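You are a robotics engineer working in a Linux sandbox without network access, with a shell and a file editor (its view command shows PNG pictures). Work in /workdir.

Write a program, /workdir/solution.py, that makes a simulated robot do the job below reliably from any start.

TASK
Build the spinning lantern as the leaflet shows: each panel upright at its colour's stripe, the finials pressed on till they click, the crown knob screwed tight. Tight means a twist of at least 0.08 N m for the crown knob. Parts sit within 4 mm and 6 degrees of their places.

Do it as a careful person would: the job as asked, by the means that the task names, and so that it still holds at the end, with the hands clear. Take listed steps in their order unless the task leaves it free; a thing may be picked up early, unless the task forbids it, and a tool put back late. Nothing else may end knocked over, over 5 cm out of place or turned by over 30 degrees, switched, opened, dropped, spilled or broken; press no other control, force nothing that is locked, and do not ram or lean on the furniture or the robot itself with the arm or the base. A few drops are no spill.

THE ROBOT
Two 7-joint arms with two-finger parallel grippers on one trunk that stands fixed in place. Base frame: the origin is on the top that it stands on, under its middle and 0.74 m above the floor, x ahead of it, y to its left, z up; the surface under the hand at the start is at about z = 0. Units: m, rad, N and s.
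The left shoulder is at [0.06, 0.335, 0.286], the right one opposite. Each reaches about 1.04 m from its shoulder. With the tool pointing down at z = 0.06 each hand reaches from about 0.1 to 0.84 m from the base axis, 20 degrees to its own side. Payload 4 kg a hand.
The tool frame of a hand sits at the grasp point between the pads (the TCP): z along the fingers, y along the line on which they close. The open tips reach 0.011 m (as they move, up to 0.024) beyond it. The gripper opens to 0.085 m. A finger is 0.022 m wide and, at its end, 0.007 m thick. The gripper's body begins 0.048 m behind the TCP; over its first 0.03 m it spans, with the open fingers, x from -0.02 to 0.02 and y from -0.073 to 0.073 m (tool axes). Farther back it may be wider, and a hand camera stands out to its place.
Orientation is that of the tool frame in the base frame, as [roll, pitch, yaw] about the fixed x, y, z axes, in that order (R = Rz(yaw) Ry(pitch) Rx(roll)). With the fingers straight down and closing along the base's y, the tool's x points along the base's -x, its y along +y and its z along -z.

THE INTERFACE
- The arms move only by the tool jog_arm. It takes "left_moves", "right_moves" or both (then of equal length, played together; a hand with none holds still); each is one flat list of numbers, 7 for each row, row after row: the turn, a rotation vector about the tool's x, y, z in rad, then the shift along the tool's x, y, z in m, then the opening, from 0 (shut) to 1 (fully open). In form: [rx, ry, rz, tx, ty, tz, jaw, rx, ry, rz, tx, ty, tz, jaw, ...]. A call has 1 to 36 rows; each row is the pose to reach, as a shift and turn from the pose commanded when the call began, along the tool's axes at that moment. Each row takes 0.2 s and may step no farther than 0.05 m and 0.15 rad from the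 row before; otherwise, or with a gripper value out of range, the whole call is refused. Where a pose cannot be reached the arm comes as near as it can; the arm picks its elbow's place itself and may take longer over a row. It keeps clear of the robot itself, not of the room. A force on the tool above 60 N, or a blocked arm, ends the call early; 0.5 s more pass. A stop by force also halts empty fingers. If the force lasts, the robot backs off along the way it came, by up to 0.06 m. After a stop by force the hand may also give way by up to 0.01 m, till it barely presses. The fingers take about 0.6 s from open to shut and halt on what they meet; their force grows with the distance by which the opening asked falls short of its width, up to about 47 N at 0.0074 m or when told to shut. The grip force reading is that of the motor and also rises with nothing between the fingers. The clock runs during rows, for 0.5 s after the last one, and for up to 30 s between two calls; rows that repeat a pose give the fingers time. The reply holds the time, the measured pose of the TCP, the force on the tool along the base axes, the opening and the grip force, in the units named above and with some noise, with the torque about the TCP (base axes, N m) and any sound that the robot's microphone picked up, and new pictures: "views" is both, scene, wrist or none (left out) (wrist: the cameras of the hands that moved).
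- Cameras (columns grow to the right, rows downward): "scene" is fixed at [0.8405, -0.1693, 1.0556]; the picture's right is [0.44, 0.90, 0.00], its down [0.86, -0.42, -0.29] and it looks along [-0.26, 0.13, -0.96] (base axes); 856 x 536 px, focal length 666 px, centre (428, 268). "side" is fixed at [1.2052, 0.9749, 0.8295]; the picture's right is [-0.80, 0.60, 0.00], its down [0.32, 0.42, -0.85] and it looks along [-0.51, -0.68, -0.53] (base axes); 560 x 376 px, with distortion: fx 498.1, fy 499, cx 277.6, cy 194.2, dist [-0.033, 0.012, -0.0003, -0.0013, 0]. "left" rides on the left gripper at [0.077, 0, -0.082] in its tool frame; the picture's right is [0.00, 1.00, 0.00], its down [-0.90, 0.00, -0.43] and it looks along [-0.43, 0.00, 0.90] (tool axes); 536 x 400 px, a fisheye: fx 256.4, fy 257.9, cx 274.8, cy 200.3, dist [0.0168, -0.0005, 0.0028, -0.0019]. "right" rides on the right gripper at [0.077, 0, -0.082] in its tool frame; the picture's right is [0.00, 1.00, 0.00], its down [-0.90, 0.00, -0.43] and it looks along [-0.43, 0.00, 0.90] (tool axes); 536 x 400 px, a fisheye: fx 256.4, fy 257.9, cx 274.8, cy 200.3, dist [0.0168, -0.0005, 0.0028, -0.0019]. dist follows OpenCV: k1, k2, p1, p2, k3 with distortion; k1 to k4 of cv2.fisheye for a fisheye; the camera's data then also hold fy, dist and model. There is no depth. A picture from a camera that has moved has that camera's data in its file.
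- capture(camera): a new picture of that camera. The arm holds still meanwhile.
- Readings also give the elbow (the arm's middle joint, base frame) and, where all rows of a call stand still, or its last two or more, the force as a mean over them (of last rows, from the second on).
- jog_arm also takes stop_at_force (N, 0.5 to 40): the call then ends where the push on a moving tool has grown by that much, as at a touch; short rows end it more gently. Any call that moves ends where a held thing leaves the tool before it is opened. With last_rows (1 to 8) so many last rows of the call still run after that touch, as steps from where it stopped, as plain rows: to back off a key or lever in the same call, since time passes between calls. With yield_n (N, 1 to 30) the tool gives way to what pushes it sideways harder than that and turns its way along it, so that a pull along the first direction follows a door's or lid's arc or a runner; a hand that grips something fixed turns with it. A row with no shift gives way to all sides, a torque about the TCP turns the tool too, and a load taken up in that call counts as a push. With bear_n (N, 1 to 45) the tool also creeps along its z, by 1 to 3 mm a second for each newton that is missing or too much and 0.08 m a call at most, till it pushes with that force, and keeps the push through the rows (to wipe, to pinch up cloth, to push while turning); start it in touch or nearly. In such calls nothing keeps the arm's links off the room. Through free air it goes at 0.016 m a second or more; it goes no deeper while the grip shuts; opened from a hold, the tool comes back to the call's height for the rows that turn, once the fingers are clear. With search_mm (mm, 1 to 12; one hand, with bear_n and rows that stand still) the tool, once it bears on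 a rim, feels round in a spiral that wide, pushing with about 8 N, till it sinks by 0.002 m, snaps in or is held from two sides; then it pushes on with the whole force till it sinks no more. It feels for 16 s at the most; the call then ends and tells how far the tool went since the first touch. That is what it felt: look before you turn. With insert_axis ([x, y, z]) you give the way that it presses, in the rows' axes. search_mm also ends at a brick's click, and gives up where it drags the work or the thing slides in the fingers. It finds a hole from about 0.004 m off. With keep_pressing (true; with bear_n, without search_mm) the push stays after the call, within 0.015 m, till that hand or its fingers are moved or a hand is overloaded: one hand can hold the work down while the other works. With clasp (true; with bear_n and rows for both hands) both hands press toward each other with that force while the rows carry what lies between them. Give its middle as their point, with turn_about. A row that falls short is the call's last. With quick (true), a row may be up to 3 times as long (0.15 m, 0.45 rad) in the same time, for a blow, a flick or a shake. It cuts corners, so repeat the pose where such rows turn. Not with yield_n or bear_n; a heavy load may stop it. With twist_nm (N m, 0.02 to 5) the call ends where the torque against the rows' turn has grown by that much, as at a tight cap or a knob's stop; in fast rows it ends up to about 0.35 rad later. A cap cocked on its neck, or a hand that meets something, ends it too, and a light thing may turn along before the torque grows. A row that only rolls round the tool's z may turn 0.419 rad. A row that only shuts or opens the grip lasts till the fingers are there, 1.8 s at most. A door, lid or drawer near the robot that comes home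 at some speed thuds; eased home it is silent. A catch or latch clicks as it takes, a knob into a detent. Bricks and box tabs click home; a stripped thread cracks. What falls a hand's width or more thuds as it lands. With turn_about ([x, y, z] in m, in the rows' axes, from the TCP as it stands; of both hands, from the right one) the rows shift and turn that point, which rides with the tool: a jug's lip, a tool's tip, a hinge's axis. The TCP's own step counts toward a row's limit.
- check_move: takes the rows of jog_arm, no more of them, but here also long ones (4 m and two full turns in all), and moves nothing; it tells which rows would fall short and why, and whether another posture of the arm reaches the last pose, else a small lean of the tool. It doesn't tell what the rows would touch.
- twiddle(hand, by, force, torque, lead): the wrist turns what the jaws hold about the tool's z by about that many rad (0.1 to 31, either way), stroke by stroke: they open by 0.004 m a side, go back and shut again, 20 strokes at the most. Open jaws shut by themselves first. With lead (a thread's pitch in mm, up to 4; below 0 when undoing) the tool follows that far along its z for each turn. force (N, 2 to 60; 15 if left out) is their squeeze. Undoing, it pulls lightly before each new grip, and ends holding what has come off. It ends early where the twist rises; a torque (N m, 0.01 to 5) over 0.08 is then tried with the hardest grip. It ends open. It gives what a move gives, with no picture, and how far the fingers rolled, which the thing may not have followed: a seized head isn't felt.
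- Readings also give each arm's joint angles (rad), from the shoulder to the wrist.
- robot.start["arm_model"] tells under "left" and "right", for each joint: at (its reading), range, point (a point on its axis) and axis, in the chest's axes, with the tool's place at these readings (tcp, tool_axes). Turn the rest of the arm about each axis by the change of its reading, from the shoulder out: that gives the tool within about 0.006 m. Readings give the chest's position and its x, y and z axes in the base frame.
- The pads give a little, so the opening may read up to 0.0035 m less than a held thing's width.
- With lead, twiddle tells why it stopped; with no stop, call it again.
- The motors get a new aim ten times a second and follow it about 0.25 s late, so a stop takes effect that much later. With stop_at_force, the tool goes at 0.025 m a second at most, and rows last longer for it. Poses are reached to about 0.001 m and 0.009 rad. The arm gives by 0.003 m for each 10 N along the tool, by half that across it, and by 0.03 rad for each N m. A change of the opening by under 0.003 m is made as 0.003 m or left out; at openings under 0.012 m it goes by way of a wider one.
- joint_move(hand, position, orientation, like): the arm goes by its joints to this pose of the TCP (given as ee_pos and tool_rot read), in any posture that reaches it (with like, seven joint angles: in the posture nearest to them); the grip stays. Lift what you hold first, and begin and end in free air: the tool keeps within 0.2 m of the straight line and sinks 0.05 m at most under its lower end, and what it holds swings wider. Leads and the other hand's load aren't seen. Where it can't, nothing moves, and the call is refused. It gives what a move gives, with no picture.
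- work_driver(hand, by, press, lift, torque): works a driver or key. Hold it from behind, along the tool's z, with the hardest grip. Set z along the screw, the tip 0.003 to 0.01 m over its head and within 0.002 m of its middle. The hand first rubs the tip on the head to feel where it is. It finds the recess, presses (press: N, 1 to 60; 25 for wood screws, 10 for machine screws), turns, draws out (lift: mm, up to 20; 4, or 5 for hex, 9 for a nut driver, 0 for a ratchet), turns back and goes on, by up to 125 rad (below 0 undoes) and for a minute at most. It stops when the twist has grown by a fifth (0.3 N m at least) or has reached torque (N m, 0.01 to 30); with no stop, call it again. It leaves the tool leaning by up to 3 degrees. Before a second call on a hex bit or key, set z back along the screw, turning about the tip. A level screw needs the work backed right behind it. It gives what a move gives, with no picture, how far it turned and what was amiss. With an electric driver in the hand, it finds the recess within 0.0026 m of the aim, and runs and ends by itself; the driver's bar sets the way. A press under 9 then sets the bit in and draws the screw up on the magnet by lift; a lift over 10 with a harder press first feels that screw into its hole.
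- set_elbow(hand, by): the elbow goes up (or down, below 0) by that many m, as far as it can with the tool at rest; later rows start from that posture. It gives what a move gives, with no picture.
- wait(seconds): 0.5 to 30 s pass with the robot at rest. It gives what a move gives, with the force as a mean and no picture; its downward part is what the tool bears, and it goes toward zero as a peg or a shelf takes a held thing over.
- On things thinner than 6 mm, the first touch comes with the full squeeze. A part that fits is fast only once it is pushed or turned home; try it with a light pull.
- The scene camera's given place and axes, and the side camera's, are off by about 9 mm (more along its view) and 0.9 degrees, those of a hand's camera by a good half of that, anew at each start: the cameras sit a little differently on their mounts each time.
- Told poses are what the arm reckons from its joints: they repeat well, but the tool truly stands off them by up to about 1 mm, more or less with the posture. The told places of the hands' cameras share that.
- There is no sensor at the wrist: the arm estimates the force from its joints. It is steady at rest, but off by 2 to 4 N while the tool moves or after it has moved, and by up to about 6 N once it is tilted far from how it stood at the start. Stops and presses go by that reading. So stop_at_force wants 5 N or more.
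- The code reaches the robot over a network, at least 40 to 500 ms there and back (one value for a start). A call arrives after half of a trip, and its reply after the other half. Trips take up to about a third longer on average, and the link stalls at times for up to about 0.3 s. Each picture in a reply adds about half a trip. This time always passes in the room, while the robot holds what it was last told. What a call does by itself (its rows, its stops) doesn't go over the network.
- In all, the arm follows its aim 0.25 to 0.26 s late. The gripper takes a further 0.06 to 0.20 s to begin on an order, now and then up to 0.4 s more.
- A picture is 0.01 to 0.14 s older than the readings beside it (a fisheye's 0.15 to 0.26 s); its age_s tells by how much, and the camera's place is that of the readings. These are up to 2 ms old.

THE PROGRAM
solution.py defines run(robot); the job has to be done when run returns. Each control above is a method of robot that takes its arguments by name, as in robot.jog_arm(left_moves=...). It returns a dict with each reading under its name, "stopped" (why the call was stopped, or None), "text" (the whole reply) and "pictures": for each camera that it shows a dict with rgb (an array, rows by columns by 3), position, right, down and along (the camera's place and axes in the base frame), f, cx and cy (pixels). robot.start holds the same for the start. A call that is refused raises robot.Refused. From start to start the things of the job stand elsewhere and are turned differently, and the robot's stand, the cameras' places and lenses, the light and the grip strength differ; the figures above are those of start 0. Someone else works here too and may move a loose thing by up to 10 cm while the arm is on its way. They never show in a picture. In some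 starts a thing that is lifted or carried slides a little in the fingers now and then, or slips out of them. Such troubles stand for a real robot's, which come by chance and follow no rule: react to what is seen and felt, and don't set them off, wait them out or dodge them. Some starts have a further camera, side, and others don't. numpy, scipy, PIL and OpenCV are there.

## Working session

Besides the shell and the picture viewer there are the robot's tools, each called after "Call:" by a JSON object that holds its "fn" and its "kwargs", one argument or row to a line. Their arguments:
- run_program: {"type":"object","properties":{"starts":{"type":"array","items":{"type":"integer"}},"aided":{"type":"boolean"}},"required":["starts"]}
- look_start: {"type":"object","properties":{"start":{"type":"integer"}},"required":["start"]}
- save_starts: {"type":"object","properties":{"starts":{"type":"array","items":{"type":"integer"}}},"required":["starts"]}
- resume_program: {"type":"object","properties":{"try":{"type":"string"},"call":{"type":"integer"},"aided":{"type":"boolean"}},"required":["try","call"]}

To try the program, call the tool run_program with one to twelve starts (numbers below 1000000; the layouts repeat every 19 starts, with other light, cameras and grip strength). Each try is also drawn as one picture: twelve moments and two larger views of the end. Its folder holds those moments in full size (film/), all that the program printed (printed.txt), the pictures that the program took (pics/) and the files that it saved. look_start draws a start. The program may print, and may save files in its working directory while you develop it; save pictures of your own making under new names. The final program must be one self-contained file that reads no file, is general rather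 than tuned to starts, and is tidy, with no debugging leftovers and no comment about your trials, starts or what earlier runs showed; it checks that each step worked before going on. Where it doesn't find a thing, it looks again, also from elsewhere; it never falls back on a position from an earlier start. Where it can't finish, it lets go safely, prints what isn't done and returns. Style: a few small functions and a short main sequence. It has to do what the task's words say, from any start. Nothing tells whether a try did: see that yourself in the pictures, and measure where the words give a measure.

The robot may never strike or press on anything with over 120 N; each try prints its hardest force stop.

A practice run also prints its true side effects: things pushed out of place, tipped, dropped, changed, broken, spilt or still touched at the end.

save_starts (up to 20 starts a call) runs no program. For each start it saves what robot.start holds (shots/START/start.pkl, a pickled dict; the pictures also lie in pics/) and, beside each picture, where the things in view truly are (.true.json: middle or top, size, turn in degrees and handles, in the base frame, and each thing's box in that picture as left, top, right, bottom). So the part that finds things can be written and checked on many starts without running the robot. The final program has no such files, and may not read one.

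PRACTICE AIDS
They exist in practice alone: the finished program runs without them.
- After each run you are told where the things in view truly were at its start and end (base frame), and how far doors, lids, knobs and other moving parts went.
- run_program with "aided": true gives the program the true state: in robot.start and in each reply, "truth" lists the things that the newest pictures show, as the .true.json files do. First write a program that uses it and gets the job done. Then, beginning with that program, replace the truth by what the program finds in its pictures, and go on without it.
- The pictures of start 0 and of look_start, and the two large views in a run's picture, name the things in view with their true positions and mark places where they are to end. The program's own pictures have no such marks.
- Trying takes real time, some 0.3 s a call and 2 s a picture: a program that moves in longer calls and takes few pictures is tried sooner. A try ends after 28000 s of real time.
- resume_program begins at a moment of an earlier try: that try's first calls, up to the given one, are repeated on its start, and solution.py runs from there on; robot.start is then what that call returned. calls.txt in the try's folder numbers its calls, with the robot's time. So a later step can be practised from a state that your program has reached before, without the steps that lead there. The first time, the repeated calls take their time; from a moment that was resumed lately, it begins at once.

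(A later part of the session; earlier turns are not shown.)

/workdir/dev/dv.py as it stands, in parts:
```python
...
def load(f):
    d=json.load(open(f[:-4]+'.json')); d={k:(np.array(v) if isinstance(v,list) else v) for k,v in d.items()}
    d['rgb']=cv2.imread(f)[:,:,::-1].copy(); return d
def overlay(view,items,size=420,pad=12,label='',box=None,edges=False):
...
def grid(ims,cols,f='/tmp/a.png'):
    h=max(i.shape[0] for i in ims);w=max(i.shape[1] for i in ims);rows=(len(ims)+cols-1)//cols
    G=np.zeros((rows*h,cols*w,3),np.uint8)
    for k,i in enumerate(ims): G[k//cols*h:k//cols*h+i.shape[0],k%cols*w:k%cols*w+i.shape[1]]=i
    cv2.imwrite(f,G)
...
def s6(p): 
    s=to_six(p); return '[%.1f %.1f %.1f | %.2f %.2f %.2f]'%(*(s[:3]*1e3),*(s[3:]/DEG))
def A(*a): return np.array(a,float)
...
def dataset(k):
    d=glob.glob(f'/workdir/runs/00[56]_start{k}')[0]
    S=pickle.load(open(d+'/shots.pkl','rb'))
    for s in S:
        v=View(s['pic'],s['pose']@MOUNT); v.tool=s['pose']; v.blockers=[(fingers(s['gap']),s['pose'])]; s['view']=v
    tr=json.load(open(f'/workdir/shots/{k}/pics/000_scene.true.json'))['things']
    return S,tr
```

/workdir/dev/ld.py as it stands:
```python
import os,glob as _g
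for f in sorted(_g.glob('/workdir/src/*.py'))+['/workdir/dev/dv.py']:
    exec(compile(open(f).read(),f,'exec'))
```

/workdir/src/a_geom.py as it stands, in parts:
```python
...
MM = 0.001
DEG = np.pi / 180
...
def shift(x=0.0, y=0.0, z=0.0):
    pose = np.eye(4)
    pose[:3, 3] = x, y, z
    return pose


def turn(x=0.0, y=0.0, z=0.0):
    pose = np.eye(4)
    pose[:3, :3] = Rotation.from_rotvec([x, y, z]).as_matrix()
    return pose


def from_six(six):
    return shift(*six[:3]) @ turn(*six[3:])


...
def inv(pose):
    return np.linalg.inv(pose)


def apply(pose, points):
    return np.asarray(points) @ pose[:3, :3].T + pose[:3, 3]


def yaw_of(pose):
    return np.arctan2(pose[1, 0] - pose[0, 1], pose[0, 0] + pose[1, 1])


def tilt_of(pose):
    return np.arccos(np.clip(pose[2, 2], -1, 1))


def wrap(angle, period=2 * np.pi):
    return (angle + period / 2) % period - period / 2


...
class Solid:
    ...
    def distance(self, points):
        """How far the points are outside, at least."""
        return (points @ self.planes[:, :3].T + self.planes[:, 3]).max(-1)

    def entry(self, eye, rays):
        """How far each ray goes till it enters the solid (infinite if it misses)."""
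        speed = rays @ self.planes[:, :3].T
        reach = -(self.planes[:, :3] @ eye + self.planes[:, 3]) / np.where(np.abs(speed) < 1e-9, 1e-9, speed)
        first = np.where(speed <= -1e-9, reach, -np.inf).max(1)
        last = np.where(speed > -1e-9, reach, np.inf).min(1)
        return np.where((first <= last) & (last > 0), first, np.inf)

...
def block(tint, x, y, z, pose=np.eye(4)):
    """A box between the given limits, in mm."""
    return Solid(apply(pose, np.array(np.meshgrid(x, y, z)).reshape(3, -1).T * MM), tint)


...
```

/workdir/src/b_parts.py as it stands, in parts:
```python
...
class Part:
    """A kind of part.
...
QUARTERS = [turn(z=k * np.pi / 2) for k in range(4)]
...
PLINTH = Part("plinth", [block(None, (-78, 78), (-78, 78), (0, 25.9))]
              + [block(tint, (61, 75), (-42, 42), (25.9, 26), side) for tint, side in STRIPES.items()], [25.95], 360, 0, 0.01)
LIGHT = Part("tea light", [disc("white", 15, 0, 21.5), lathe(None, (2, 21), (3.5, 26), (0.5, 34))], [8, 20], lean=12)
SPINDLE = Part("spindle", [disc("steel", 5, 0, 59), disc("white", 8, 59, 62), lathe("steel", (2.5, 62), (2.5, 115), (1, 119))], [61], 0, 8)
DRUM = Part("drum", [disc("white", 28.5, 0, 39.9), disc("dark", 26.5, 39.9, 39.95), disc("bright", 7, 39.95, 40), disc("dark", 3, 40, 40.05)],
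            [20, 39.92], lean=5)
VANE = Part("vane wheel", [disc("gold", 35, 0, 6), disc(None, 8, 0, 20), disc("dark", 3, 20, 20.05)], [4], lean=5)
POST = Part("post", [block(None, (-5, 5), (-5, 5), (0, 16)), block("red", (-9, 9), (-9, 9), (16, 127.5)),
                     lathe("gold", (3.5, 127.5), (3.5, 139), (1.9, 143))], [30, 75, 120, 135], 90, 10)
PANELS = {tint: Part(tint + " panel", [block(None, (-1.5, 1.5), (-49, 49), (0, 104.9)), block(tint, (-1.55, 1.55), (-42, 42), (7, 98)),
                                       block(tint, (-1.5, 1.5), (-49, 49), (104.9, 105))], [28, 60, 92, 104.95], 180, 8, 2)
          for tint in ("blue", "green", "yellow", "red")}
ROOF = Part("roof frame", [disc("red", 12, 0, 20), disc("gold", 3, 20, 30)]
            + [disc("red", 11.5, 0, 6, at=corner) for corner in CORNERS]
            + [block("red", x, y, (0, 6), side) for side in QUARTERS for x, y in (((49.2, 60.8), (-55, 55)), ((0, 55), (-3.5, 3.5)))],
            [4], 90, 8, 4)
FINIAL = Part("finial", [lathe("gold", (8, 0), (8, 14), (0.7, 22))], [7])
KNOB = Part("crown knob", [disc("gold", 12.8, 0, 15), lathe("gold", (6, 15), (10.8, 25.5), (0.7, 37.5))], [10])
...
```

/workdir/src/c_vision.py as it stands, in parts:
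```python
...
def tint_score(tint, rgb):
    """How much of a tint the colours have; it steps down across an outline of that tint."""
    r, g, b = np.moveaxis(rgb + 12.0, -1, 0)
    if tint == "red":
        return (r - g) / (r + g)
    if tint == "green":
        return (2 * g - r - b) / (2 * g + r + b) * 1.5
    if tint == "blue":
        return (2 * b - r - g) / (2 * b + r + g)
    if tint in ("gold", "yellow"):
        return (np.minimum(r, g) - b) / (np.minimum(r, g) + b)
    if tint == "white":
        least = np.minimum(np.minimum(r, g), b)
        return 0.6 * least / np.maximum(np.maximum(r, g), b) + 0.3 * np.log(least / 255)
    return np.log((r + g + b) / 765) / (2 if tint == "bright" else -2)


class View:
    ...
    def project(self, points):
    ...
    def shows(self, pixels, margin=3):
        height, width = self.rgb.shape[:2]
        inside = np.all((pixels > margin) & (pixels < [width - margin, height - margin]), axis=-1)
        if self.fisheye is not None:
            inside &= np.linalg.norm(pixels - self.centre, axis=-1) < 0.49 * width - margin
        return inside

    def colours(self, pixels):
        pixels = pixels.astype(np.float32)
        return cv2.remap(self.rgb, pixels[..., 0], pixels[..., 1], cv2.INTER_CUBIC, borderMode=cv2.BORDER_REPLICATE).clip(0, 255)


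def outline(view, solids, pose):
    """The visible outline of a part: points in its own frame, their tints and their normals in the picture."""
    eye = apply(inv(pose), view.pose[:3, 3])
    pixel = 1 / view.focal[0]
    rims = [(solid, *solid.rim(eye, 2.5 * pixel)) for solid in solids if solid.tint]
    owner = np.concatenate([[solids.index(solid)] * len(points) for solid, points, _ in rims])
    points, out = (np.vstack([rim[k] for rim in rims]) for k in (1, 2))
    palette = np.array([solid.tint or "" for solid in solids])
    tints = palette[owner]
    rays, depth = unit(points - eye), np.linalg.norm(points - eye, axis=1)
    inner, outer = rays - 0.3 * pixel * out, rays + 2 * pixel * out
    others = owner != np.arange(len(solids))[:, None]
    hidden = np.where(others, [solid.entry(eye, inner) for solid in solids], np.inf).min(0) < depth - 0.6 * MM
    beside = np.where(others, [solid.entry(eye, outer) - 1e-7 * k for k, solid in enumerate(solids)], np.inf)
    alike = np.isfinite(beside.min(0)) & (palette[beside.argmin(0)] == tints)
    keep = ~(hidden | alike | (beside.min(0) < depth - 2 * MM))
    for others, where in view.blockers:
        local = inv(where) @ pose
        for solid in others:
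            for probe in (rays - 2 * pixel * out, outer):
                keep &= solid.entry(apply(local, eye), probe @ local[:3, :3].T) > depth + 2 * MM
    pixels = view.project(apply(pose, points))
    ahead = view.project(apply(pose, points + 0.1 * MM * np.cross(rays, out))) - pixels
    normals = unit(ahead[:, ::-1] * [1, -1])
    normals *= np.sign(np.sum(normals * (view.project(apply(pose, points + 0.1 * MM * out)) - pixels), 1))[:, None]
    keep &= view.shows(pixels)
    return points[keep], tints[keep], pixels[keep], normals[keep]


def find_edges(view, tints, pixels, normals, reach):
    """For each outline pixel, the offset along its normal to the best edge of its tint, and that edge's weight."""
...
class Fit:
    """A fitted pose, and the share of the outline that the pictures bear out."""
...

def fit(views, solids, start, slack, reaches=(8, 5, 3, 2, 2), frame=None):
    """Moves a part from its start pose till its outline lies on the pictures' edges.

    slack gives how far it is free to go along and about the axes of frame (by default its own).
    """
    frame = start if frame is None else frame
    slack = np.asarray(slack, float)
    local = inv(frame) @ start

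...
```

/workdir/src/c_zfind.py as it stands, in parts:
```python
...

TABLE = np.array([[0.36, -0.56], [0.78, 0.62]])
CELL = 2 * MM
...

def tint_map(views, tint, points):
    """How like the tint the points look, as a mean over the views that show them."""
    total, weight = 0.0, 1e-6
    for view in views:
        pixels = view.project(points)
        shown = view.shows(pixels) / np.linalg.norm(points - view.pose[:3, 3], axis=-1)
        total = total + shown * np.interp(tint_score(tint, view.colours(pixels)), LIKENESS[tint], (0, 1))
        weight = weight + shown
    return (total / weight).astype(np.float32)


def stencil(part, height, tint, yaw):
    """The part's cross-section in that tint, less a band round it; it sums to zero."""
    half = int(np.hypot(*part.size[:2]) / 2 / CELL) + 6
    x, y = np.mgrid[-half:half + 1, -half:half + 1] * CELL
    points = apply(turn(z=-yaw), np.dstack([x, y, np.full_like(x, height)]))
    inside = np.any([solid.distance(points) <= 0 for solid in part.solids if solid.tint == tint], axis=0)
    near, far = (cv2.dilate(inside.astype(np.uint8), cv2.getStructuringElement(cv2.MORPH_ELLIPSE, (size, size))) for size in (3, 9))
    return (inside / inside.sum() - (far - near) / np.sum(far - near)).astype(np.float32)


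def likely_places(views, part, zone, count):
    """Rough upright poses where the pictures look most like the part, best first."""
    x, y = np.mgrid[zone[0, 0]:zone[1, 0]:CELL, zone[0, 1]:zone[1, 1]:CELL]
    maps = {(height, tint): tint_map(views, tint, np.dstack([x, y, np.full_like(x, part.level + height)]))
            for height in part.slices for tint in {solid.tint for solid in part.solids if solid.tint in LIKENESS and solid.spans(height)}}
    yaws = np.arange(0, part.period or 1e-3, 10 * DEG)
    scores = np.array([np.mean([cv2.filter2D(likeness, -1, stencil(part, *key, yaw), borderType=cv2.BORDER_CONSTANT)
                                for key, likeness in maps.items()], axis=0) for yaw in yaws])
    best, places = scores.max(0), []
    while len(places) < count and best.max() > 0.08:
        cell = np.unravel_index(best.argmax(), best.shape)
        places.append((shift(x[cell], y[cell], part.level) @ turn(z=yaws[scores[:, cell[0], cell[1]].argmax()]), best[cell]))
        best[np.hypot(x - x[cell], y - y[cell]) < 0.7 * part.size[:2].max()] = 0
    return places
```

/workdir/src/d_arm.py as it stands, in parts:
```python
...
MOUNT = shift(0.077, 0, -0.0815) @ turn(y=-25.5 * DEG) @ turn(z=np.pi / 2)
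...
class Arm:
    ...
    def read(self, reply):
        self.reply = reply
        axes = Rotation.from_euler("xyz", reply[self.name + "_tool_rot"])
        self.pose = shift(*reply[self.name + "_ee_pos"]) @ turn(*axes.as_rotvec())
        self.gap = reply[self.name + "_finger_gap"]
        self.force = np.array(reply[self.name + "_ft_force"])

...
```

```bash
cd /workdir && python3 - <<'EOF'
s=open('src/c_vision.py').read()
old=s[s.index('def fit(views'):]
new='''def settle(views, solids, arrange, freedoms, reaches):
    """Finds the x, kept near 0, for which the outline at the pose arrange(x) lies on the pictures' edges."""
    x = np.zeros(freedoms)
    for reach in reaches:
        found = []
        for view in views:
            points, tints, pixels, normals = outline(view, solids, arrange(x))
            if len(points):
                offsets, weights = find_edges(view, tints, pixels, normals, reach)
                found.append((view, points, normals, pixels + offsets[:, None] * normals, weights))
        if not found:
            return Fit(arrange(x), 0.0, 0)

        def misfit(pose):
            return np.concatenate([np.sum((v.project(apply(pose, p)) - goal) * n, 1) for v, p, n, goal, _ in found])

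        weights = np.concatenate([f[4] for f in found])
        errors = misfit(arrange(x))
        slopes = np.array([misfit(arrange(x + 0.01 * axis)) - errors for axis in np.eye(freedoms)]).T / 0.01
        step = np.zeros(freedoms)
        for scale in np.geomspace(reach, max(0.15 * reach, 0.4), 6):
            trust = weights / (1 + ((errors + slopes @ step) / scale) ** 2) ** 2 / max(1, 0.25 * reach) ** 2
            step = -np.linalg.solve(slopes.T * trust @ slopes + np.eye(freedoms), slopes.T @ (trust * errors) + x)
        x += step
    return Fit(arrange(x), float(np.mean(weights / (1 + misfit(arrange(x)) ** 4))), len(weights))


def fit(views, solids, start, slack, reaches=(8, 5, 3, 2, 2), frame=None):
    """Fits a part's pose. slack tells how free it is along (mm) and about (degrees) the axes of frame, by default its own."""
    frame = start if frame is None else frame
    scale, local = np.asarray(slack) * np.repeat([MM, DEG], 3), inv(frame) @ start
    return settle(views, solids, lambda x: frame @ from_six(x * scale) @ local, 6, reaches)


def fit_camera(views, plinth):
    """Fits the plinth together with the camera's seat on the hand that took the views; gives both."""
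    scale = np.r_[4 * MM, 4 * MM, 6 * MM, 0.6 * DEG, 0.6 * DEG, 0.6 * DEG, 10 * MM, 10 * MM, 5 * DEG]

    def arrange(x):
        x = x * scale
        for view in views:
            view.pose = view.tool @ MOUNT @ from_six(x[:6])
        return plinth @ shift(*x[6:8]) @ turn(z=x[8])

    return settle(views, PLINTH.solids, arrange, 9, (14, 12, 8, 6, 4, 3, 2, 2)), inv(views[0].tool) @ views[0].pose
'''
open('src/c_vision.py','w').write(s.replace(old,new))
s=open('src/c_zfind.py').read()
s=s.replace('''def tint_map(''','''def around(pose, radius):
    return pose[:2, 3] + [[-radius], [radius]]


def tint_map(''')
open('src/c_zfind.py','w').write(s)
EOF
cat > /tmp/t5.py <<'EOF'
exec(open('/workdir/dev/ld.py').read())
import time
CAL={};ims=[]
for k in range(1,16):
    S,tr=dataset(k)
    t=[x for x in tr if 'plinth' in x['name']][0]
    C=shift(*t['centre'][:2])@turn(z=t['yaw']*DEG)
    for h in ('right','left'):
        V=[s['view'] for s in S if s['hand']==h]
        t0=time.time()
        g=likely_places(V[:4],PLINTH,around(C,.13),1)[0][0]
        f,cam=fit_camera(V,g)
        CAL[k,h]=cam
        F=[fit([v],PLINTH.solids,f.pose,[3,3,.01,.01,.01,3],reaches=(3,2)) for v in V]
        print(k,h[0],round(f.support,2),s6(inv(MOUNT)@cam),((f.pose-C)[:2,3]*1e3).round(1),round(wrap(yaw_of(f.pose)-t['yaw']*DEG)/DEG,1),'dev',np.array([np.linalg.norm((x.pose-f.pose)[:2,3])*1e3 for x in F]).round(1),np.array([x.support for x in F]).round(2),round(time.time()-t0,1))
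        if (k,h) in((4,'right'),(7,'right'),(1,'right')): ims+=[overlay(v,[(PLINTH.solids,f.pose)],size=380) for v in V[:3]+V[4:5]]
pickle.dump(CAL,open('/workdir/dev/cal.pkl','wb'))
grid(ims,4)
EOF
python3 /tmp/t5.py
```

```text
1 r 0.79 [3.1 -3.0 6.7 | -0.15 -0.59 0.26] [ 0.4 -0.2] 0.5 dev [0.3 0.  0.  0.1 0.2 0.4 0.1 0.2] [0.75 0.78 0.78 0.82 0.8  0.88 0.94 0.46] 0.9
1 l 0.8 [5.0 -0.5 12.1 | -0.75 0.47 0.30] [ 0.5 -0.8] 0.4 dev [0.3 0.1 0.1 0.2 0.6 0.3 0.1 1.8] [0.75 0.84 0.77 0.78 0.96 0.8  0.8  0.88] 0.9
2 r 0.9 [3.4 4.2 6.8 | 0.24 0.40 0.45] [-0.6 -0.3] -0.1 dev [0.1 0.1 0.1 0.1 0.2 0.3 0.3 0.6] [0.83 0.84 0.98 0.94 0.89 0.95 0.97 0.83] 0.8
2 l 0.87 [3.4 1.1 -4.6 | -0.97 0.51 0.35] [-1.  -0.7] -0.3 dev [0.2 0.2 0.  0.1 0.2 0.3 2.1 1.7] [0.88 0.93 0.97 0.83 0.66 0.94 0.8  0.37] 0.8
3 r 0.89 [-2.0 1.7 -2.2 | -0.08 0.14 0.06] [ 0.2 -0.3] -0.0 dev [0.2 0.1 0.  0.1 0.1 0.5 0.6 0.9] [0.83 0.84 0.99 0.92 0.77 0.93 0.98 0.85] 0.8
3 l 0.83 [0.6 -1.6 -4.5 | -0.64 -0.23 0.24] [1.9 0.2] 0.1 dev [0.6 0.8 0.  0.2 0.2 0.2 0.2 0.4] [0.9  0.92 0.98 0.82 0.72 0.73 0.52 0.43] 0.8
4 r 0.87 [-2.3 -2.6 -4.0 | -0.20 0.42 0.34] [0.2 0.1] -0.3 dev [0.4 0.2 0.1 0.3 0.4 0.3 0.5 0.9] [0.7  0.83 0.98 0.86 0.94 0.89 0.88 0.92] 0.8
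4 l 0.86 [-3.5 -4.0 3.3 | -0.64 0.83 0.12] [0.2 1.1] -0.3 dev [0.3 0.2 0.1 0.2 0.6 0.1 1.3 0.5] [0.85 0.87 0.98 0.83 0.94 0.9  0.25 0.29] 0.8
5 r 0.91 [3.3 1.0 7.7 | -0.44 -0.14 -0.28] [-0.5  0.1] -0.2 dev [0.4 0.3 0.  0.1 0.2 0.2 0.3 0.3] [0.91 0.92 0.9  0.91 0.86 0.96 0.96 0.94] 0.9
5 l 0.85 [-2.7 -2.7 -2.6 | -0.41 -0.02 -0.88] [-0.5 -0.6] -0.1 dev [0.2 0.1 0.  0.2 0.3 0.3 0.9 0.8] [0.94 0.88 0.9  0.93 0.87 0.67 0.27 0.17] 0.9
6 r 0.91 [3.9 0.4 6.2 | -0.29 0.29 -0.53] [0.1 0.3] 0.5 dev [0.3 0.2 0.1 0.2 0.7 0.7 0.3 0.7] [0.76 0.97 1.   0.95 0.97 0.83 0.87 0.76] 0.9
6 l 0.94 [1.1 5.9 -1.5 | 0.40 0.07 -0.06] [0.  0.4] 0.4 dev [0.1 0.2 0.1 0.1 0.1 0.2 0.8 0.8] [0.88 0.96 1.   0.98 0.99 0.96 0.68 0.7 ] 0.9
7 r 0.78 [-1.2 6.7 -3.3 | 0.41 0.25 0.43] [0.1 0.2] 0.2 dev [0.4 0.3 0.  0.1 0.5 0.4 0.8 0.2] [0.76 0.75 0.82 0.88 0.6  0.87 0.76 0.4 ] 0.9
7 l 0.81 [1.6 4.4 4.8 | -0.86 -0.18 0.23] [-0.1  0.5] -0.1 dev [0.2 0.2 0.  0.1 0.3 0.1 0.1 0.7] [0.87 0.92 0.84 0.75 0.8  0.75 0.73 0.59] 0.9
8 r 0.77 [6.4 4.1 7.8 | -0.48 -0.22 -0.00] [ 0.4 -0.5] -0.5 dev [0.4 0.3 0.  0.3 0.5 0.3 0.9 0.5] [0.72 0.81 0.87 0.77 0.81 0.75 0.3  0.35] 0.8
8 l 0.83 [0.6 4.1 4.0 | 0.11 -0.17 0.26] [-0.5 -0.2] -0.4 dev [0.3 0.2 0.1 0.1 0.5 0.  1.3 0.8] [0.76 0.8  0.88 0.8  0.95 0.85 0.8  0.88] 0.9
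9 r 0.8 [-2.0 1.7 -1.3 | -0.07 -0.06 0.31] [-0.2  0. ] 0.3 dev [0.1 0.1 0.1 0.1 0.2 0.3 0.6 0.4] [0.75 0.78 0.86 0.84 0.87 0.82 0.5  0.63] 0.9
9 l 0.84 [-1.3 3.2 -6.7 | -0.20 -0.52 -0.25] [-0.6 -0.8] 0.4 dev [0.2 0.2 0.  0.  0.3 0.2 0.5 1.3] [0.8  0.84 0.86 0.79 0.93 0.89 0.88 0.94] 0.9
10 r 0.74 [-0.3 4.5 -4.2 | -0.49 0.50 -0.00] [-0.5  1. ] -0.0 dev [0.5 0.9 0.1 0.2 0.4 0.8 0.5 0.3] [0.74 0.78 0.84 0.79 0.73 0.77 0.47 0.53] 0.9
10 l 0.8 [-1.6 -0.2 -2.9 | -0.14 -0.23 0.16] [-0.4  0.3] -0.1 dev [0.2 0.  0.  0.2 0.2 0.5 0.7 1.1] [0.75 0.79 0.85 0.79 0.96 0.8  0.91 0.68] 0.9
11 r 0.9 [-6.2 -3.5 -11.0 | -0.08 -0.03 0.75] [-0.8 -0.5] -0.4 dev [0.4 0.1 0.1 0.2 0.2 0.3 0.3 0.8] [0.92 0.89 0.93 0.89 0.83 0.88 0.97 0.94] 0.9
11 l 0.86 [4.4 -0.3 -3.3 | -0.03 0.32 -0.28] [ 0.2 -0.3] -0.5 dev [0.2 0.4 0.  0.1 0.7 0.5 0.5 0.6] [0.93 0.91 0.93 0.9  0.95 0.78 0.26 0.4 ] 0.8
12 r 0.84 [-1.6 -2.4 0.8 | -0.29 0.04 0.22] [-1.5 -1.2] -0.1 dev [0.1 0.2 0.1 0.3 0.2 0.  0.9 0.4] [0.89 0.86 0.87 0.87 0.77 0.79 0.8  0.72] 0.9
12 l 0.86 [-0.2 -0.7 -4.0 | -0.04 -0.22 0.18] [-1.4 -0.1] -0.1 dev [0.7 0.3 0.1 0.2 0.2 0.  0.6 1.2] [0.93 0.95 0.94 0.91 0.96 0.76 0.27 0.53] 0.9
13 r 0.89 [0.2 4.8 6.2 | -0.70 -0.31 -0.49] [-0.2 -0.5] 0.2 dev [0.4 0.2 0.  0.1 0.6 0.5 0.1 0.6] [0.83 0.91 0.98 0.87 0.98 0.78 0.82 0.72] 0.8
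13 l 0.89 [0.4 4.2 -5.1 | -0.52 -0.01 0.09] [-0.3 -0.4] 0.2 dev [0.2 0.3 0.  0.1 0.2 0.9 3.1 0.8] [0.92 0.87 0.99 0.91 1.   0.91 0.57 0.73] 0.8
14 r 0.85 [-3.1 0.5 -3.6 | -0.39 0.06 0.10] [-0.3  0.3] -0.2 dev [0.5 0.3 0.  0.1 0.1 0.4 0.3 0.5] [0.75 0.78 0.88 0.97 0.83 0.91 0.91 0.63] 0.9
14 l 0.85 [-0.1 3.6 4.2 | -0.18 0.34 0.27] [-0.5  0.1] -0.1 dev [0.2 0.1 0.  0.1 0.1 0.1 0.6 1. ] [0.89 0.98 0.9  0.8  0.78 0.78 0.67 0.51] 0.8
15 r 0.89 [4.8 -3.6 2.0 | 0.39 0.58 0.17] [-0.4 -0.1] 0.5 dev [0.1 0.2 0.  0.1 0.  0.1 0.5 0.7] [0.76 0.89 0.99 0.89 0.95 0.83 0.86 0.87] 0.9
15 l 0.88 [5.7 -0.5 6.5 | -0.18 0.31 -0.03] [-0.5 -0.3] 0.4 dev [0.1 0.1 0.1 0.3 0.1 0.  0.8 1. ] [0.86 0.88 0.99 0.89 0.97 0.78 0.58 0.53] 0.8
```

View /tmp/a.png

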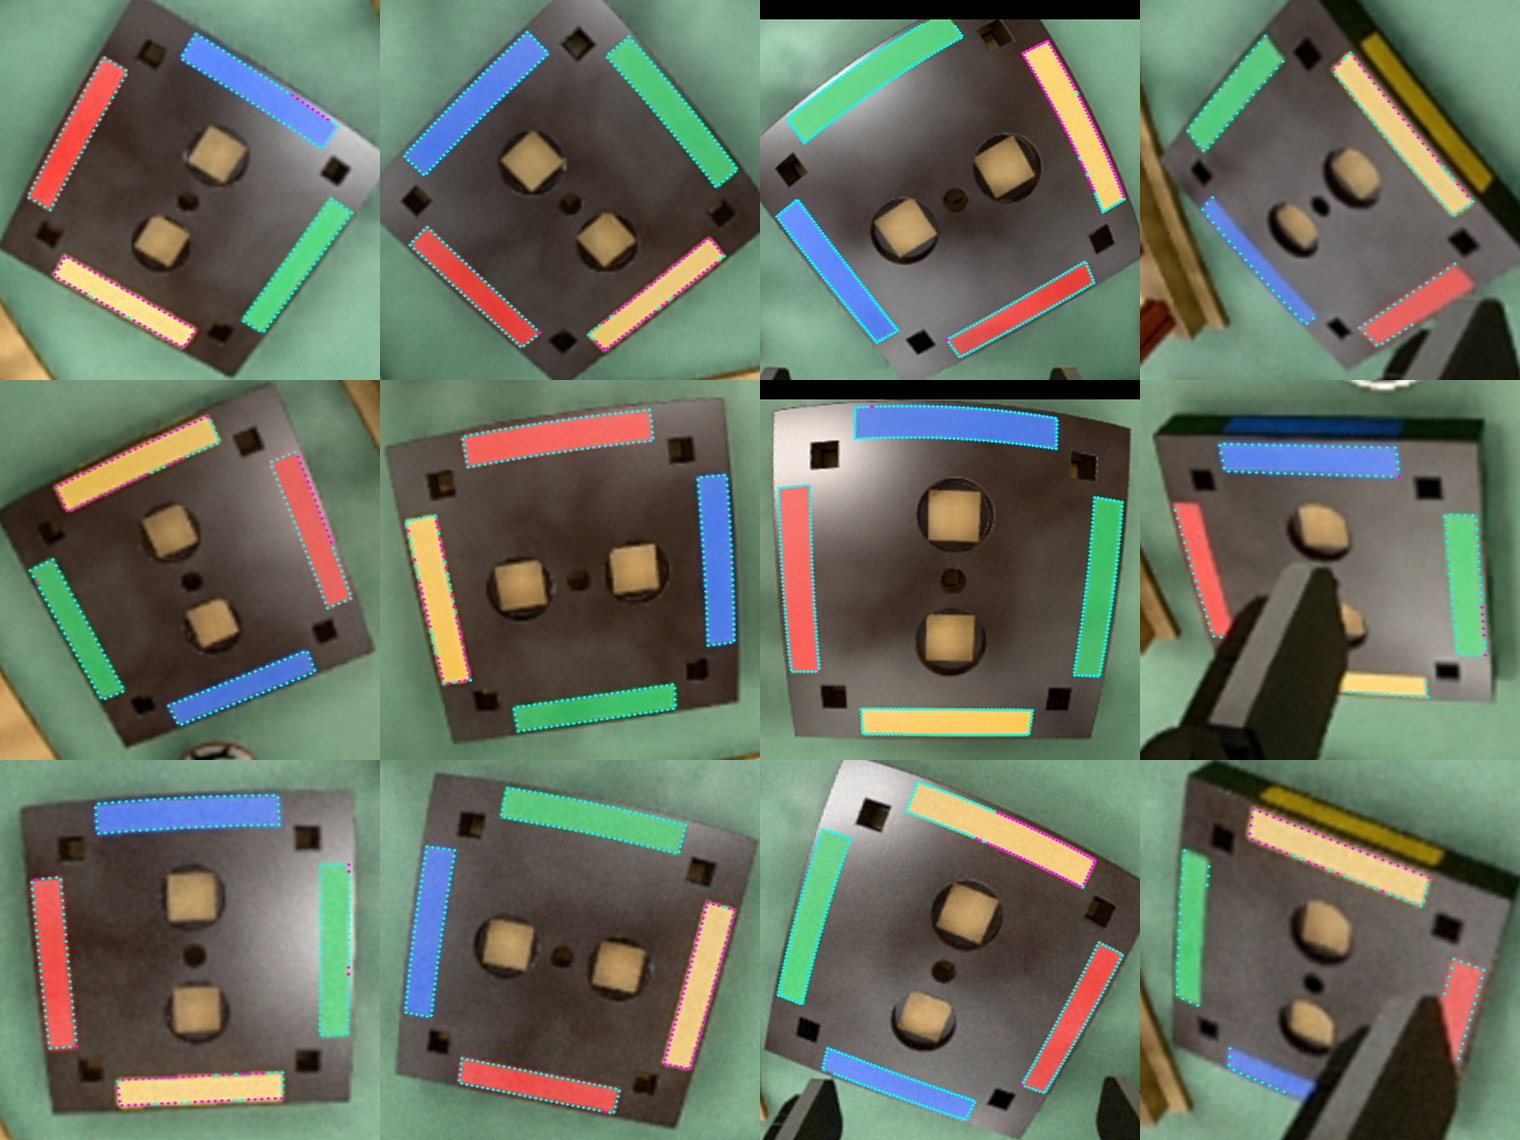

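```bash
cd /workdir && python3 - <<'EOF'
s=open('src/c_vision.py').read()
s=s.replace('''    if tint in ("gold", "yellow"):
''','''    if tint == "yellow":
        return (np.minimum(r, g) - b) / 255
    if tint == "gold":
''')
open('src/c_vision.py','w').write(s)
s=open('src/c_zfind.py').read()
s=s.replace('places.append((shift(x[cell], y[cell], part.level) @ turn(z=yaws[scores[:, cell[0], cell[1]].argmax()]), best[cell]))','places.append(shift(x[cell], y[cell], part.level) @ turn(z=yaws[scores[:, cell[0], cell[1]].argmax()]))')
s+='''

def middle_of(part, pose):
    return apply(pose, (0, 0, 0.45 * part.size[2]))


def refit(views, part, pose, reaches=(8, 5, 3, 2, 2), rise=4):
    """Fits a part that rests on something, upright or on its side, in the nearest views that show it."""
    middle = middle_of(part, pose)
    views = sorted((view for view in views if view.shows(view.project(middle))), key=lambda view: np.linalg.norm(view.pose[:3, 3] - middle))
    lean = part.lean / DEG if tilt_of(pose) < 1 else 5
    return fit(views[:4], part.solids, pose, (6, 6, rise, lean, lean, 20), reaches, shift(*middle))


def fit_at(views, part, place):
    """The best fit at a rough place; small round parts may have toppled."""
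    starts = [place]
    if part in (FINIAL, KNOB):
        starts += [place @ shift(z=part.size[0] / 2) @ turn(z=way * DEG) @ turn(y=np.pi / 2) @ shift(z=-0.4 * part.size[2]) for way in range(0, 360, 60)]
    best = max((refit(views, part, start, (7, 4, 3)) for start in starts), key=lambda found: found.support)
    return refit(views, part, best.pose, (4, 3, 2, 2))
'''
open('src/c_zfind.py','w').write(s)
EOF
cat > /tmp/t6.py <<'EOF'
exec(open('/workdir/dev/ld.py').read())
import time
CAL=pickle.load(open('/workdir/dev/cal.pkl','rb'))
ims=[]
KINDS=[(LIGHT,2),(DRUM,1),(VANE,1)]+[(p,1) for p in PANELS.values()]+[(SPINDLE,1),(POST,4),(ROOF,1),(KNOB,1),(FINIAL,4)]
for k in map(int,sys.argv[1:]):
    S,tr=dataset(k)
    for s in S: s['view'].pose=s['pose']@CAL[k,s['hand']]
    for part,n in KINDS:
        h='right' if part in (LIGHT,DRUM,VANE,*PANELS.values()) else 'left'
        V=[s['view'] for s in S if s['hand']==h and s['label']=='survey']
        t0=time.time()
        zone=TABLE.copy(); zone[int(h=='right'),1]=.1 if h=='right' else .05
        pl=likely_places(V,part,zone,n+2)
        F=[fit_at(V,part,p) for p in pl]
        T=[t for t in tr if all(w in t['name'] for w in part.name.split())]
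        o=[]
        for f in F:
            c=apply(f.pose,(0,0,.011 if part is LIGHT else part.size[2]/2))
            e=min([(c-t['centre'])*1e3 for t in T] or [A(999,0,0)],key=np.linalg.norm)
            o.append('%.2f'%f.support+('(%.0f %.0f %.0f)'%tuple(e) if np.linalg.norm(e)<15 else '[%.0f %.0f %.0f]'%tuple(c*1e3))+('t%.0f'%(tilt_of(f.pose)/DEG) if tilt_of(f.pose)>.04 else ''))
        print(k,part.name[:6],' '.join(o),'%.1fs'%(time.time()-t0))
        for f in F[:n] if part is not POST else F[:1]:
            v=min([v for v in V if v.shows(v.project(f.pose[:3,3]),12)] or V,key=lambda v:np.linalg.norm(v.pose[:3,3]-f.pose[:3,3]))
            ims.append(overlay(v,[(part.solids,f.pose)],size=200,pad=6,label='%d %.2f'%(k,f.support)))
grid(ims,8)
EOF
python3 /tmp/t6.py 1 4 8
```

```text
1 tea li 0.94(0 0 0)t7 0.30[763 91 17]t8 0.85(-0 0 0)t29 0.22[655 -549 17]t9 0.2s
1 drum 0.74(0 -0 -1) 0.06[756 71 24] 0.20[381 -54 29]t13 0.3s
1 vane w 0.73(1 -1 0) 0.19[605 -228 15]t8 0.21[577 38 13]t5 0.2s
1 blue p 0.49(-0 8 -6)t3 0.6s
1 green  0.88(-0 0 -1) 0.30[632 66 61] 0.30[550 -292 61] 0.7s
1 yellow 0.64(-0 0 -1) 0.32[707 -158 60] 0.32[705 -88 61] 0.7s
1 red pa 0.59(4 -4 0) 0.12[358 -351 57] 0.15[662 -286 59] 0.6s
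1 spindl 0.68(1 0 0) 0.02[774 613 68] 0.11[777 57 68] 0.1s
1 post 0.84(1 -0 -1) 0.70(1 -0 0) 0.73(1 -0 -1) 0.58(0 2 -2) 0.23[687 430 83] 0.57[668 259 72] 0.5s
1 roof f 0.84(1 0 -1) 0.25[416 567 23] 0.16[569 544 24]t3 0.8s
1 crown  0.83[621 404 24] 0.32[676 333 15]t91 0.26[666 377 14]t91 0.4s
1 finial 0.96(2 -1 -0) 0.96[672 377 18] 0.92[672 426 17] 0.74[687 462 15]t89 0.56[625 401 9]t91 0.50[486 478 11]t92 0.6s
4 tea li 0.94(0 0 1) 0.91(0 0 2)t2 0.25[764 88 17]t5 0.27[764 51 14]t7 0.2s
4 drum 0.76(1 0 -1) 0.06[769 74 26]t3 0.03[765 -238 26]t3 0.2s
4 vane w 0.75(1 0 -0) 0.28[661 -354 15]t8 0.27[567 -354 13]t9 0.2s
4 blue p 0.22[571 -18 66] 0.40(-0 1 -5)t4 0.13[435 -365 59] 0.7s
4 green  0.86(-4 -0 1)t4 0.30[532 -79 53] 0.08[505 -398 61] 0.7s
4 yellow 0.86(-3 0 0)t3 0.13[656 -128 60] 0.23[592 -394 61] 0.7s
4 red pa 0.47(3 -0 -7) 0.21[511 104 63] 0.07[642 97 61] 0.6s
4 spindl 0.03[775 61 67] 0.09[775 463 67] 0.68(-0 0 0) 0.1s
4 post 0.82(-0 1 -2) 0.84(1 1 -0) 0.78(-0 0 -1) 0.75(0 0 -2) 0.31[678 233 85] 0.50(2 11 -4) 0.5s
4 roof f 0.91(0 1 -0) 0.19[599 313 29]t7 0.25[504 191 25]t3 0.9s
4 crown  0.81[601 303 25] 0.29[657 278 13]t90 0.30[614 390 28] 0.6s
4 finial 0.97[654 282 18] 0.80[619 388 15]t91 0.87(-1 1 -0)t90 0.83[644 350 15]t90 0.51[603 297 23] 0.45[494 304 11]t92 0.9s
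8 tea li 0.97(0 -0 1) 0.91(0 0 0) 0.28[763 90 17]t7 0.20[371 84 15]t3 0.2s
8 drum 0.14[380 77 21]t7 0.06[767 69 24] 0.72(1 -0 -1)t2 0.2s
8 vane w 0.72(1 -0 -1) 0.19[531 35 16]t11 0.12[589 -239 15] 0.2s
8 blue p 0.37(2 -6 -6) 0.22[536 99 61] 0.6s
8 green  0.79(-3 -0 -0) 0.19[582 59 60] 0.6s
8 yellow 0.82(-1 0 -1) 0.16[553 -12 58] 0.09[696 -230 61] 0.7s
8 red pa 0.94(-1 0 -1) 0.17[357 -357 65]t3 0.24[480 42 56] 0.7s
8 spindl 0.67(-0 0 1) 0.09[781 55 69] 0.03[772 614 68] 0.1s
8 post 0.85(-0 0 -1) 0.46(-1 -1 -2) 0.81(-0 0 -0) 0.84(-0 0 -1) 0.16[674 96 82] 0.53(1 5 1) 0.5s
8 roof f 0.84(-0 0 -1) 0.19[524 351 19]t3 0.18[591 492 24]t3 0.9s
8 crown  0.81[619 405 24] 0.40[649 332 7] 0.25[665 379 14]t91 0.5s
8 finial 0.93[670 378 17] 0.94[670 426 17] 0.52[619 403 14]t92 0.91(-0 0 -0)t92 0.75[649 493 14]t89 0.50[492 454 12]t90 0.8s
```

View /tmp/a.png

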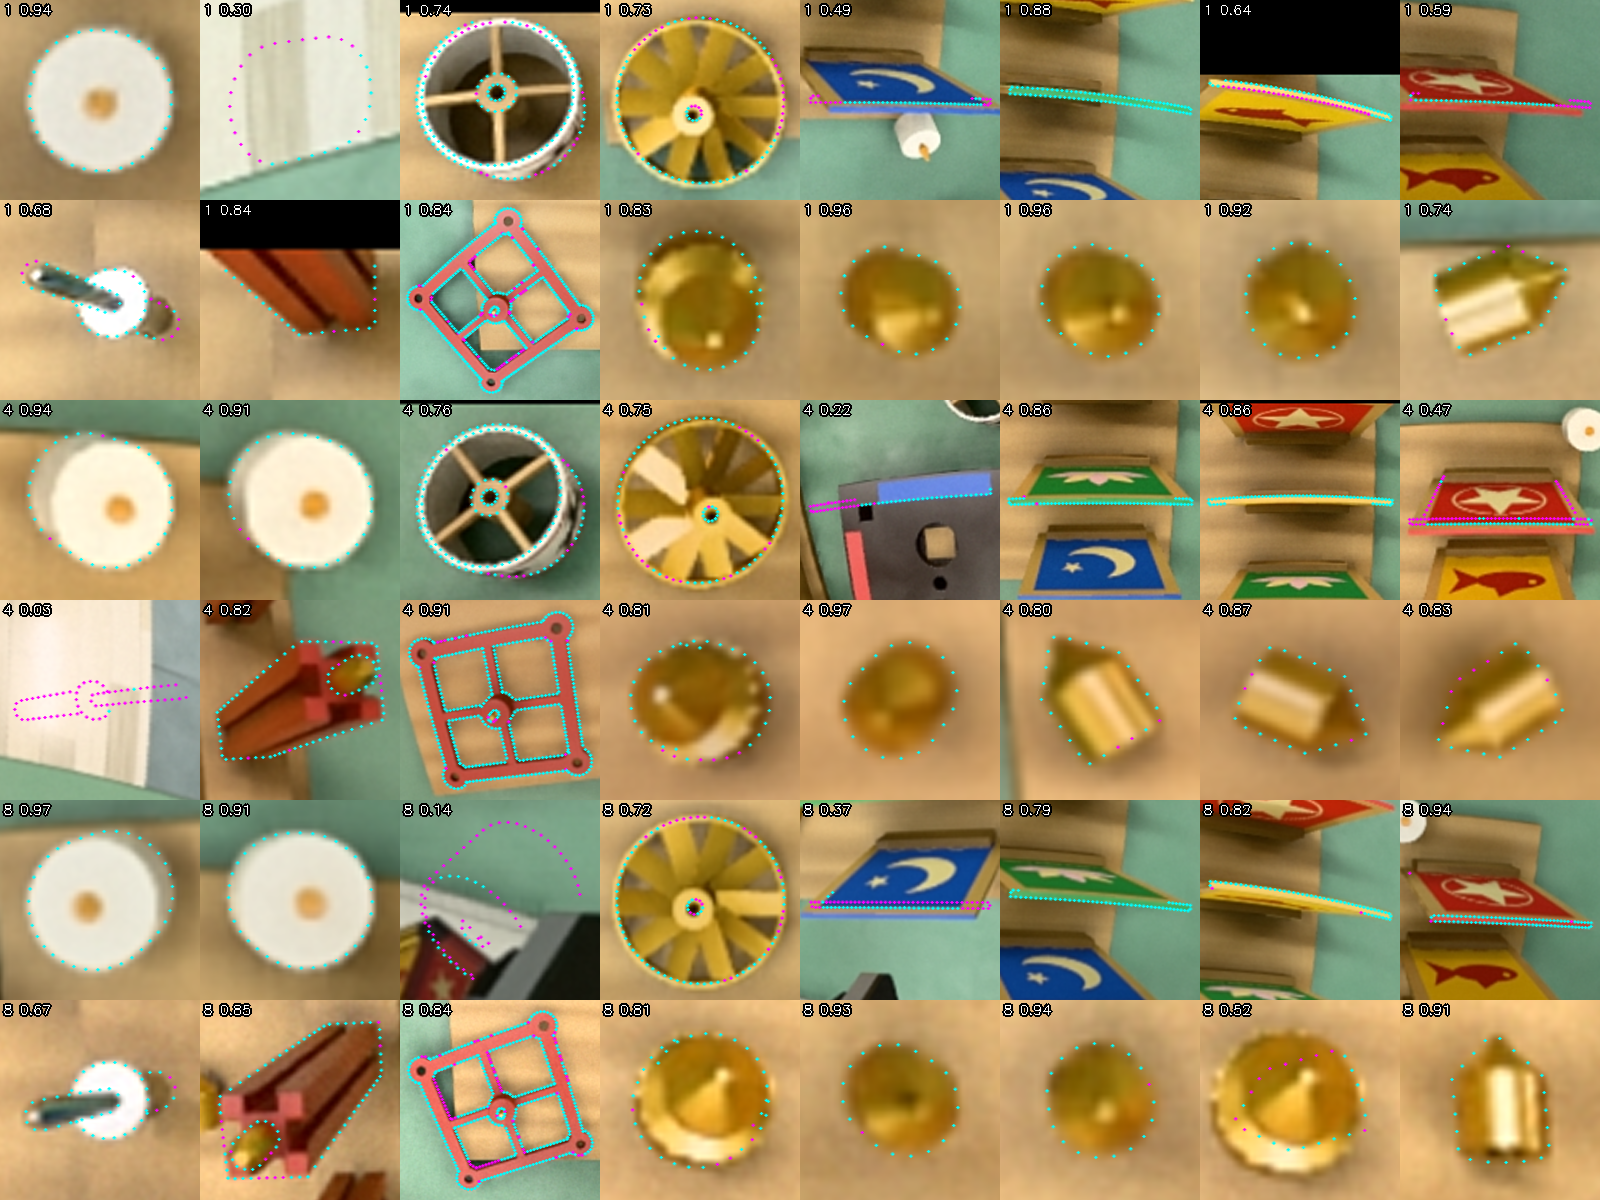

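```bash
cd /workdir && python3 - <<'EOF'
s=open('src/c_vision.py').read()
old=s[s.index('    inner, outer = rays'):s.index('    for others, where in view.blockers')]
new='''    outer = rays + 2 * pixel * out
    others = owner != np.arange(len(solids))[:, None]
    hidden = np.array([solid.entry(eye, rays) for solid in solids]) < depth - 0.4 * MM
    beside = np.where(others, [solid.entry(eye, outer) - 1e-7 * k for k, solid in enumerate(solids)], np.inf)
    crowded = (beside < depth - 2 * MM) & [solid.distance(points) > 0.2 * MM for solid in solids]
    alike = np.isfinite(beside.min(0)) & (palette[beside.argmin(0)] == tints)
    keep = ~(np.any(others & (hidden | crowded), axis=0) | alike)
'''
s=s.replace(old,new).replace("for others, where in view.blockers","for blockers, where in view.blockers").replace("for solid in others:","for solid in blockers:")
open('src/c_vision.py','w').write(s)
s=open('src/b_parts.py').read()
old=s[s.index('PANELS = '):s.index('ROOF = ')]
new='''PANELS = {tint: Part(tint + " panel", [block(None, (-1.5, 1.5), (-49, 49), (0, 104.95)), block(tint, (-1.5, 1.5), (-49, 49), (104.95, 105))]
                     + [block(kind, x, (-42, 42), z, side) for side in QUARTERS[::2]
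                        for kind, x, z in ((tint, (0.1, 1.55), (7, 98)), (None, (1.5, 2.2), (0, 24)))], [28, 60, 92, 104.98], 180, 8, 2)
          for tint in ("blue", "green", "yellow", "red")}
'''
s=s.replace(old,new)
open('src/b_parts.py','w').write(s)
s=open('src/c_zfind.py').read()
s=s.replace("cv2.BORDER_CONSTANT","cv2.BORDER_REPLICATE").replace("[0.78, 0.62]","[0.76, 0.62]")
open('src/c_zfind.py','w').write(s)
EOF
cat > /tmp/t7.py <<'EOF'
exec(open('/workdir/dev/ld.py').read())
CAL=pickle.load(open('/workdir/dev/cal.pkl','rb'))
ims=[]
for k in (4,8):
    S,tr=dataset(k)
    for s in S: s['view'].pose=s['pose']@CAL[k,s['hand']]
    V=[s['view'] for s in S if s['hand']=='right' and s['label']=='survey']
    for tint,part in PANELS.items():
        F=[fit_at(V,part,p) for p in likely_places(V,part,TABLE,3)]
        f=max(F,key=lambda f:f.support)
        t=[t for t in tr if tint in t['name'] and 'panel' in t['name']][0]
        print(k,tint,[round(f.support,2) for f in F],(apply(f.pose,(0,0,.0525))-t['centre'])*1e3,t['yaw'],s6(f.pose))
        if k==4: ims+=[overlay(v,[(part.solids,f.pose)],size=380,pad=6) for v in V]
grid(ims,4)
EOF
python3 /tmp/t7.py
```

```text
/workdir/src/c_zfind.py:33: RuntimeWarning: invalid value encountered in divide
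  return (inside / inside.sum() - (far - near) / np.sum(far - near)).astype(np.float32)
Traceback (most recent call last):
  File "/tmp/t7.py", line 10, in <module>
    f=max(F,key=lambda f:f.support)
ValueError: max() iterable argument is empty
```

View /tmp/a.png

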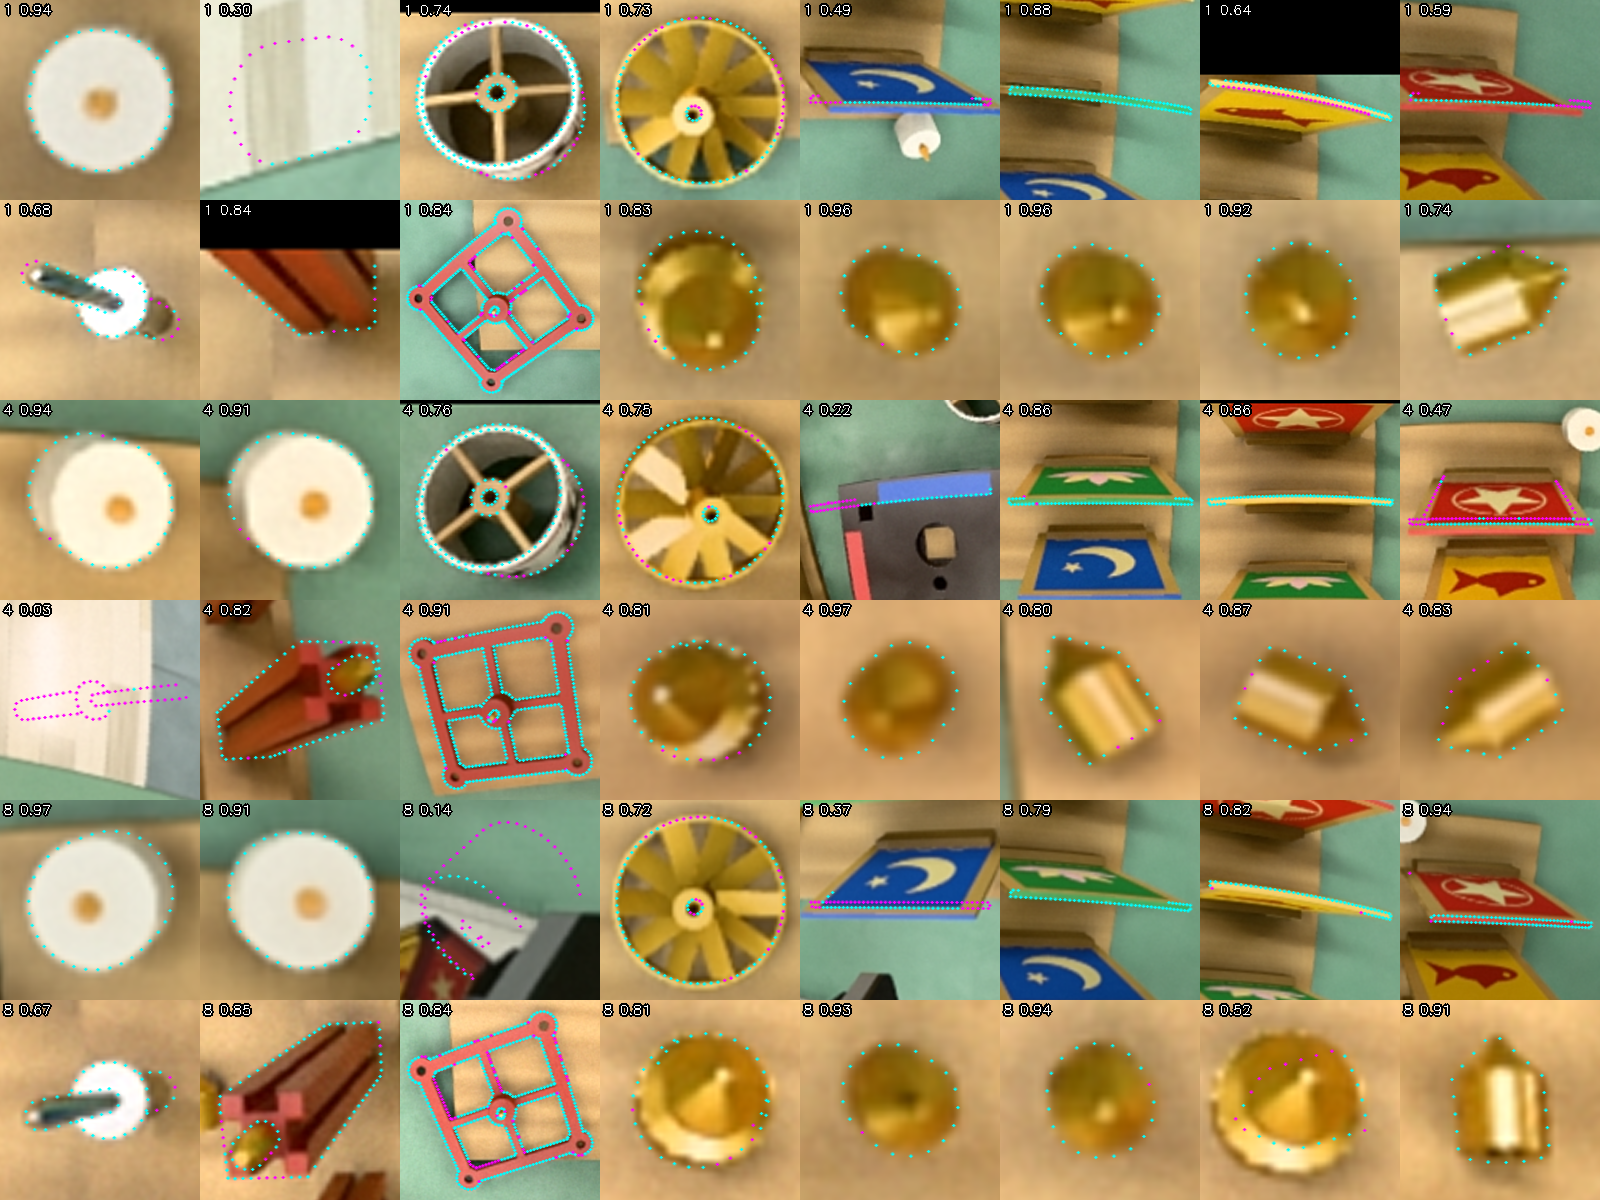

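```bash
cd /workdir && sed -i 's/(tint, (0.1, 1.55), (7, 98))/(tint, (1.5, 1.55), (7, 98))/' src/b_parts.py && sed -i 's/solid.distance(points) <= 0 for/solid.distance(points) < CELL \/ 3 for/' src/c_zfind.py && python3 /tmp/t7.py
```

```text
4 blue [0.16, 0.79, 0.17] [ 0.504 -1.223  0.948] 90.0 [477.2 -326.1 9.5 | 0.14 -0.72 -0.32]
4 green [0.83, 0.17, 0.23] [ 0.613 -1.095  0.523] 90.0 [535.6 -326.1 9.0 | 0.00 -1.11 -0.10]
4 yellow [0.81, 0.59, 0.27] [ 0.789 -1.772  0.129] 90.0 [594.4 -327.0 8.7 | -0.29 -1.73 0.28]
4 red [0.58, 0.51, 0.46] [-33.183 494.999   1.782] 90.0 [617.1 170.1 10.3 | 0.06 -0.37 27.56]
8 blue [0.77, 0.29, 0.13] [-0.221 -1.264  1.637] 90.0 [475.4 -226.3 10.1 | -0.06 0.45 -0.04]
8 green [0.56, 0.15, 0.18] [1.605 1.127 5.667] 90.0 [532.6 -223.0 14.3 | 0.90 3.33 -0.29]
8 yellow [0.77, 0.09, 0.41] [-0.292  0.303 -0.891] 90.0 [592.5 -224.7 7.6 | -0.02 -0.84 0.07]
8 red [0.61, 0.55, 0.84] [ 1.01  -0.897 -0.994] 90.0 [653.0 -226.2 7.5 | -0.37 -2.21 0.06]
```

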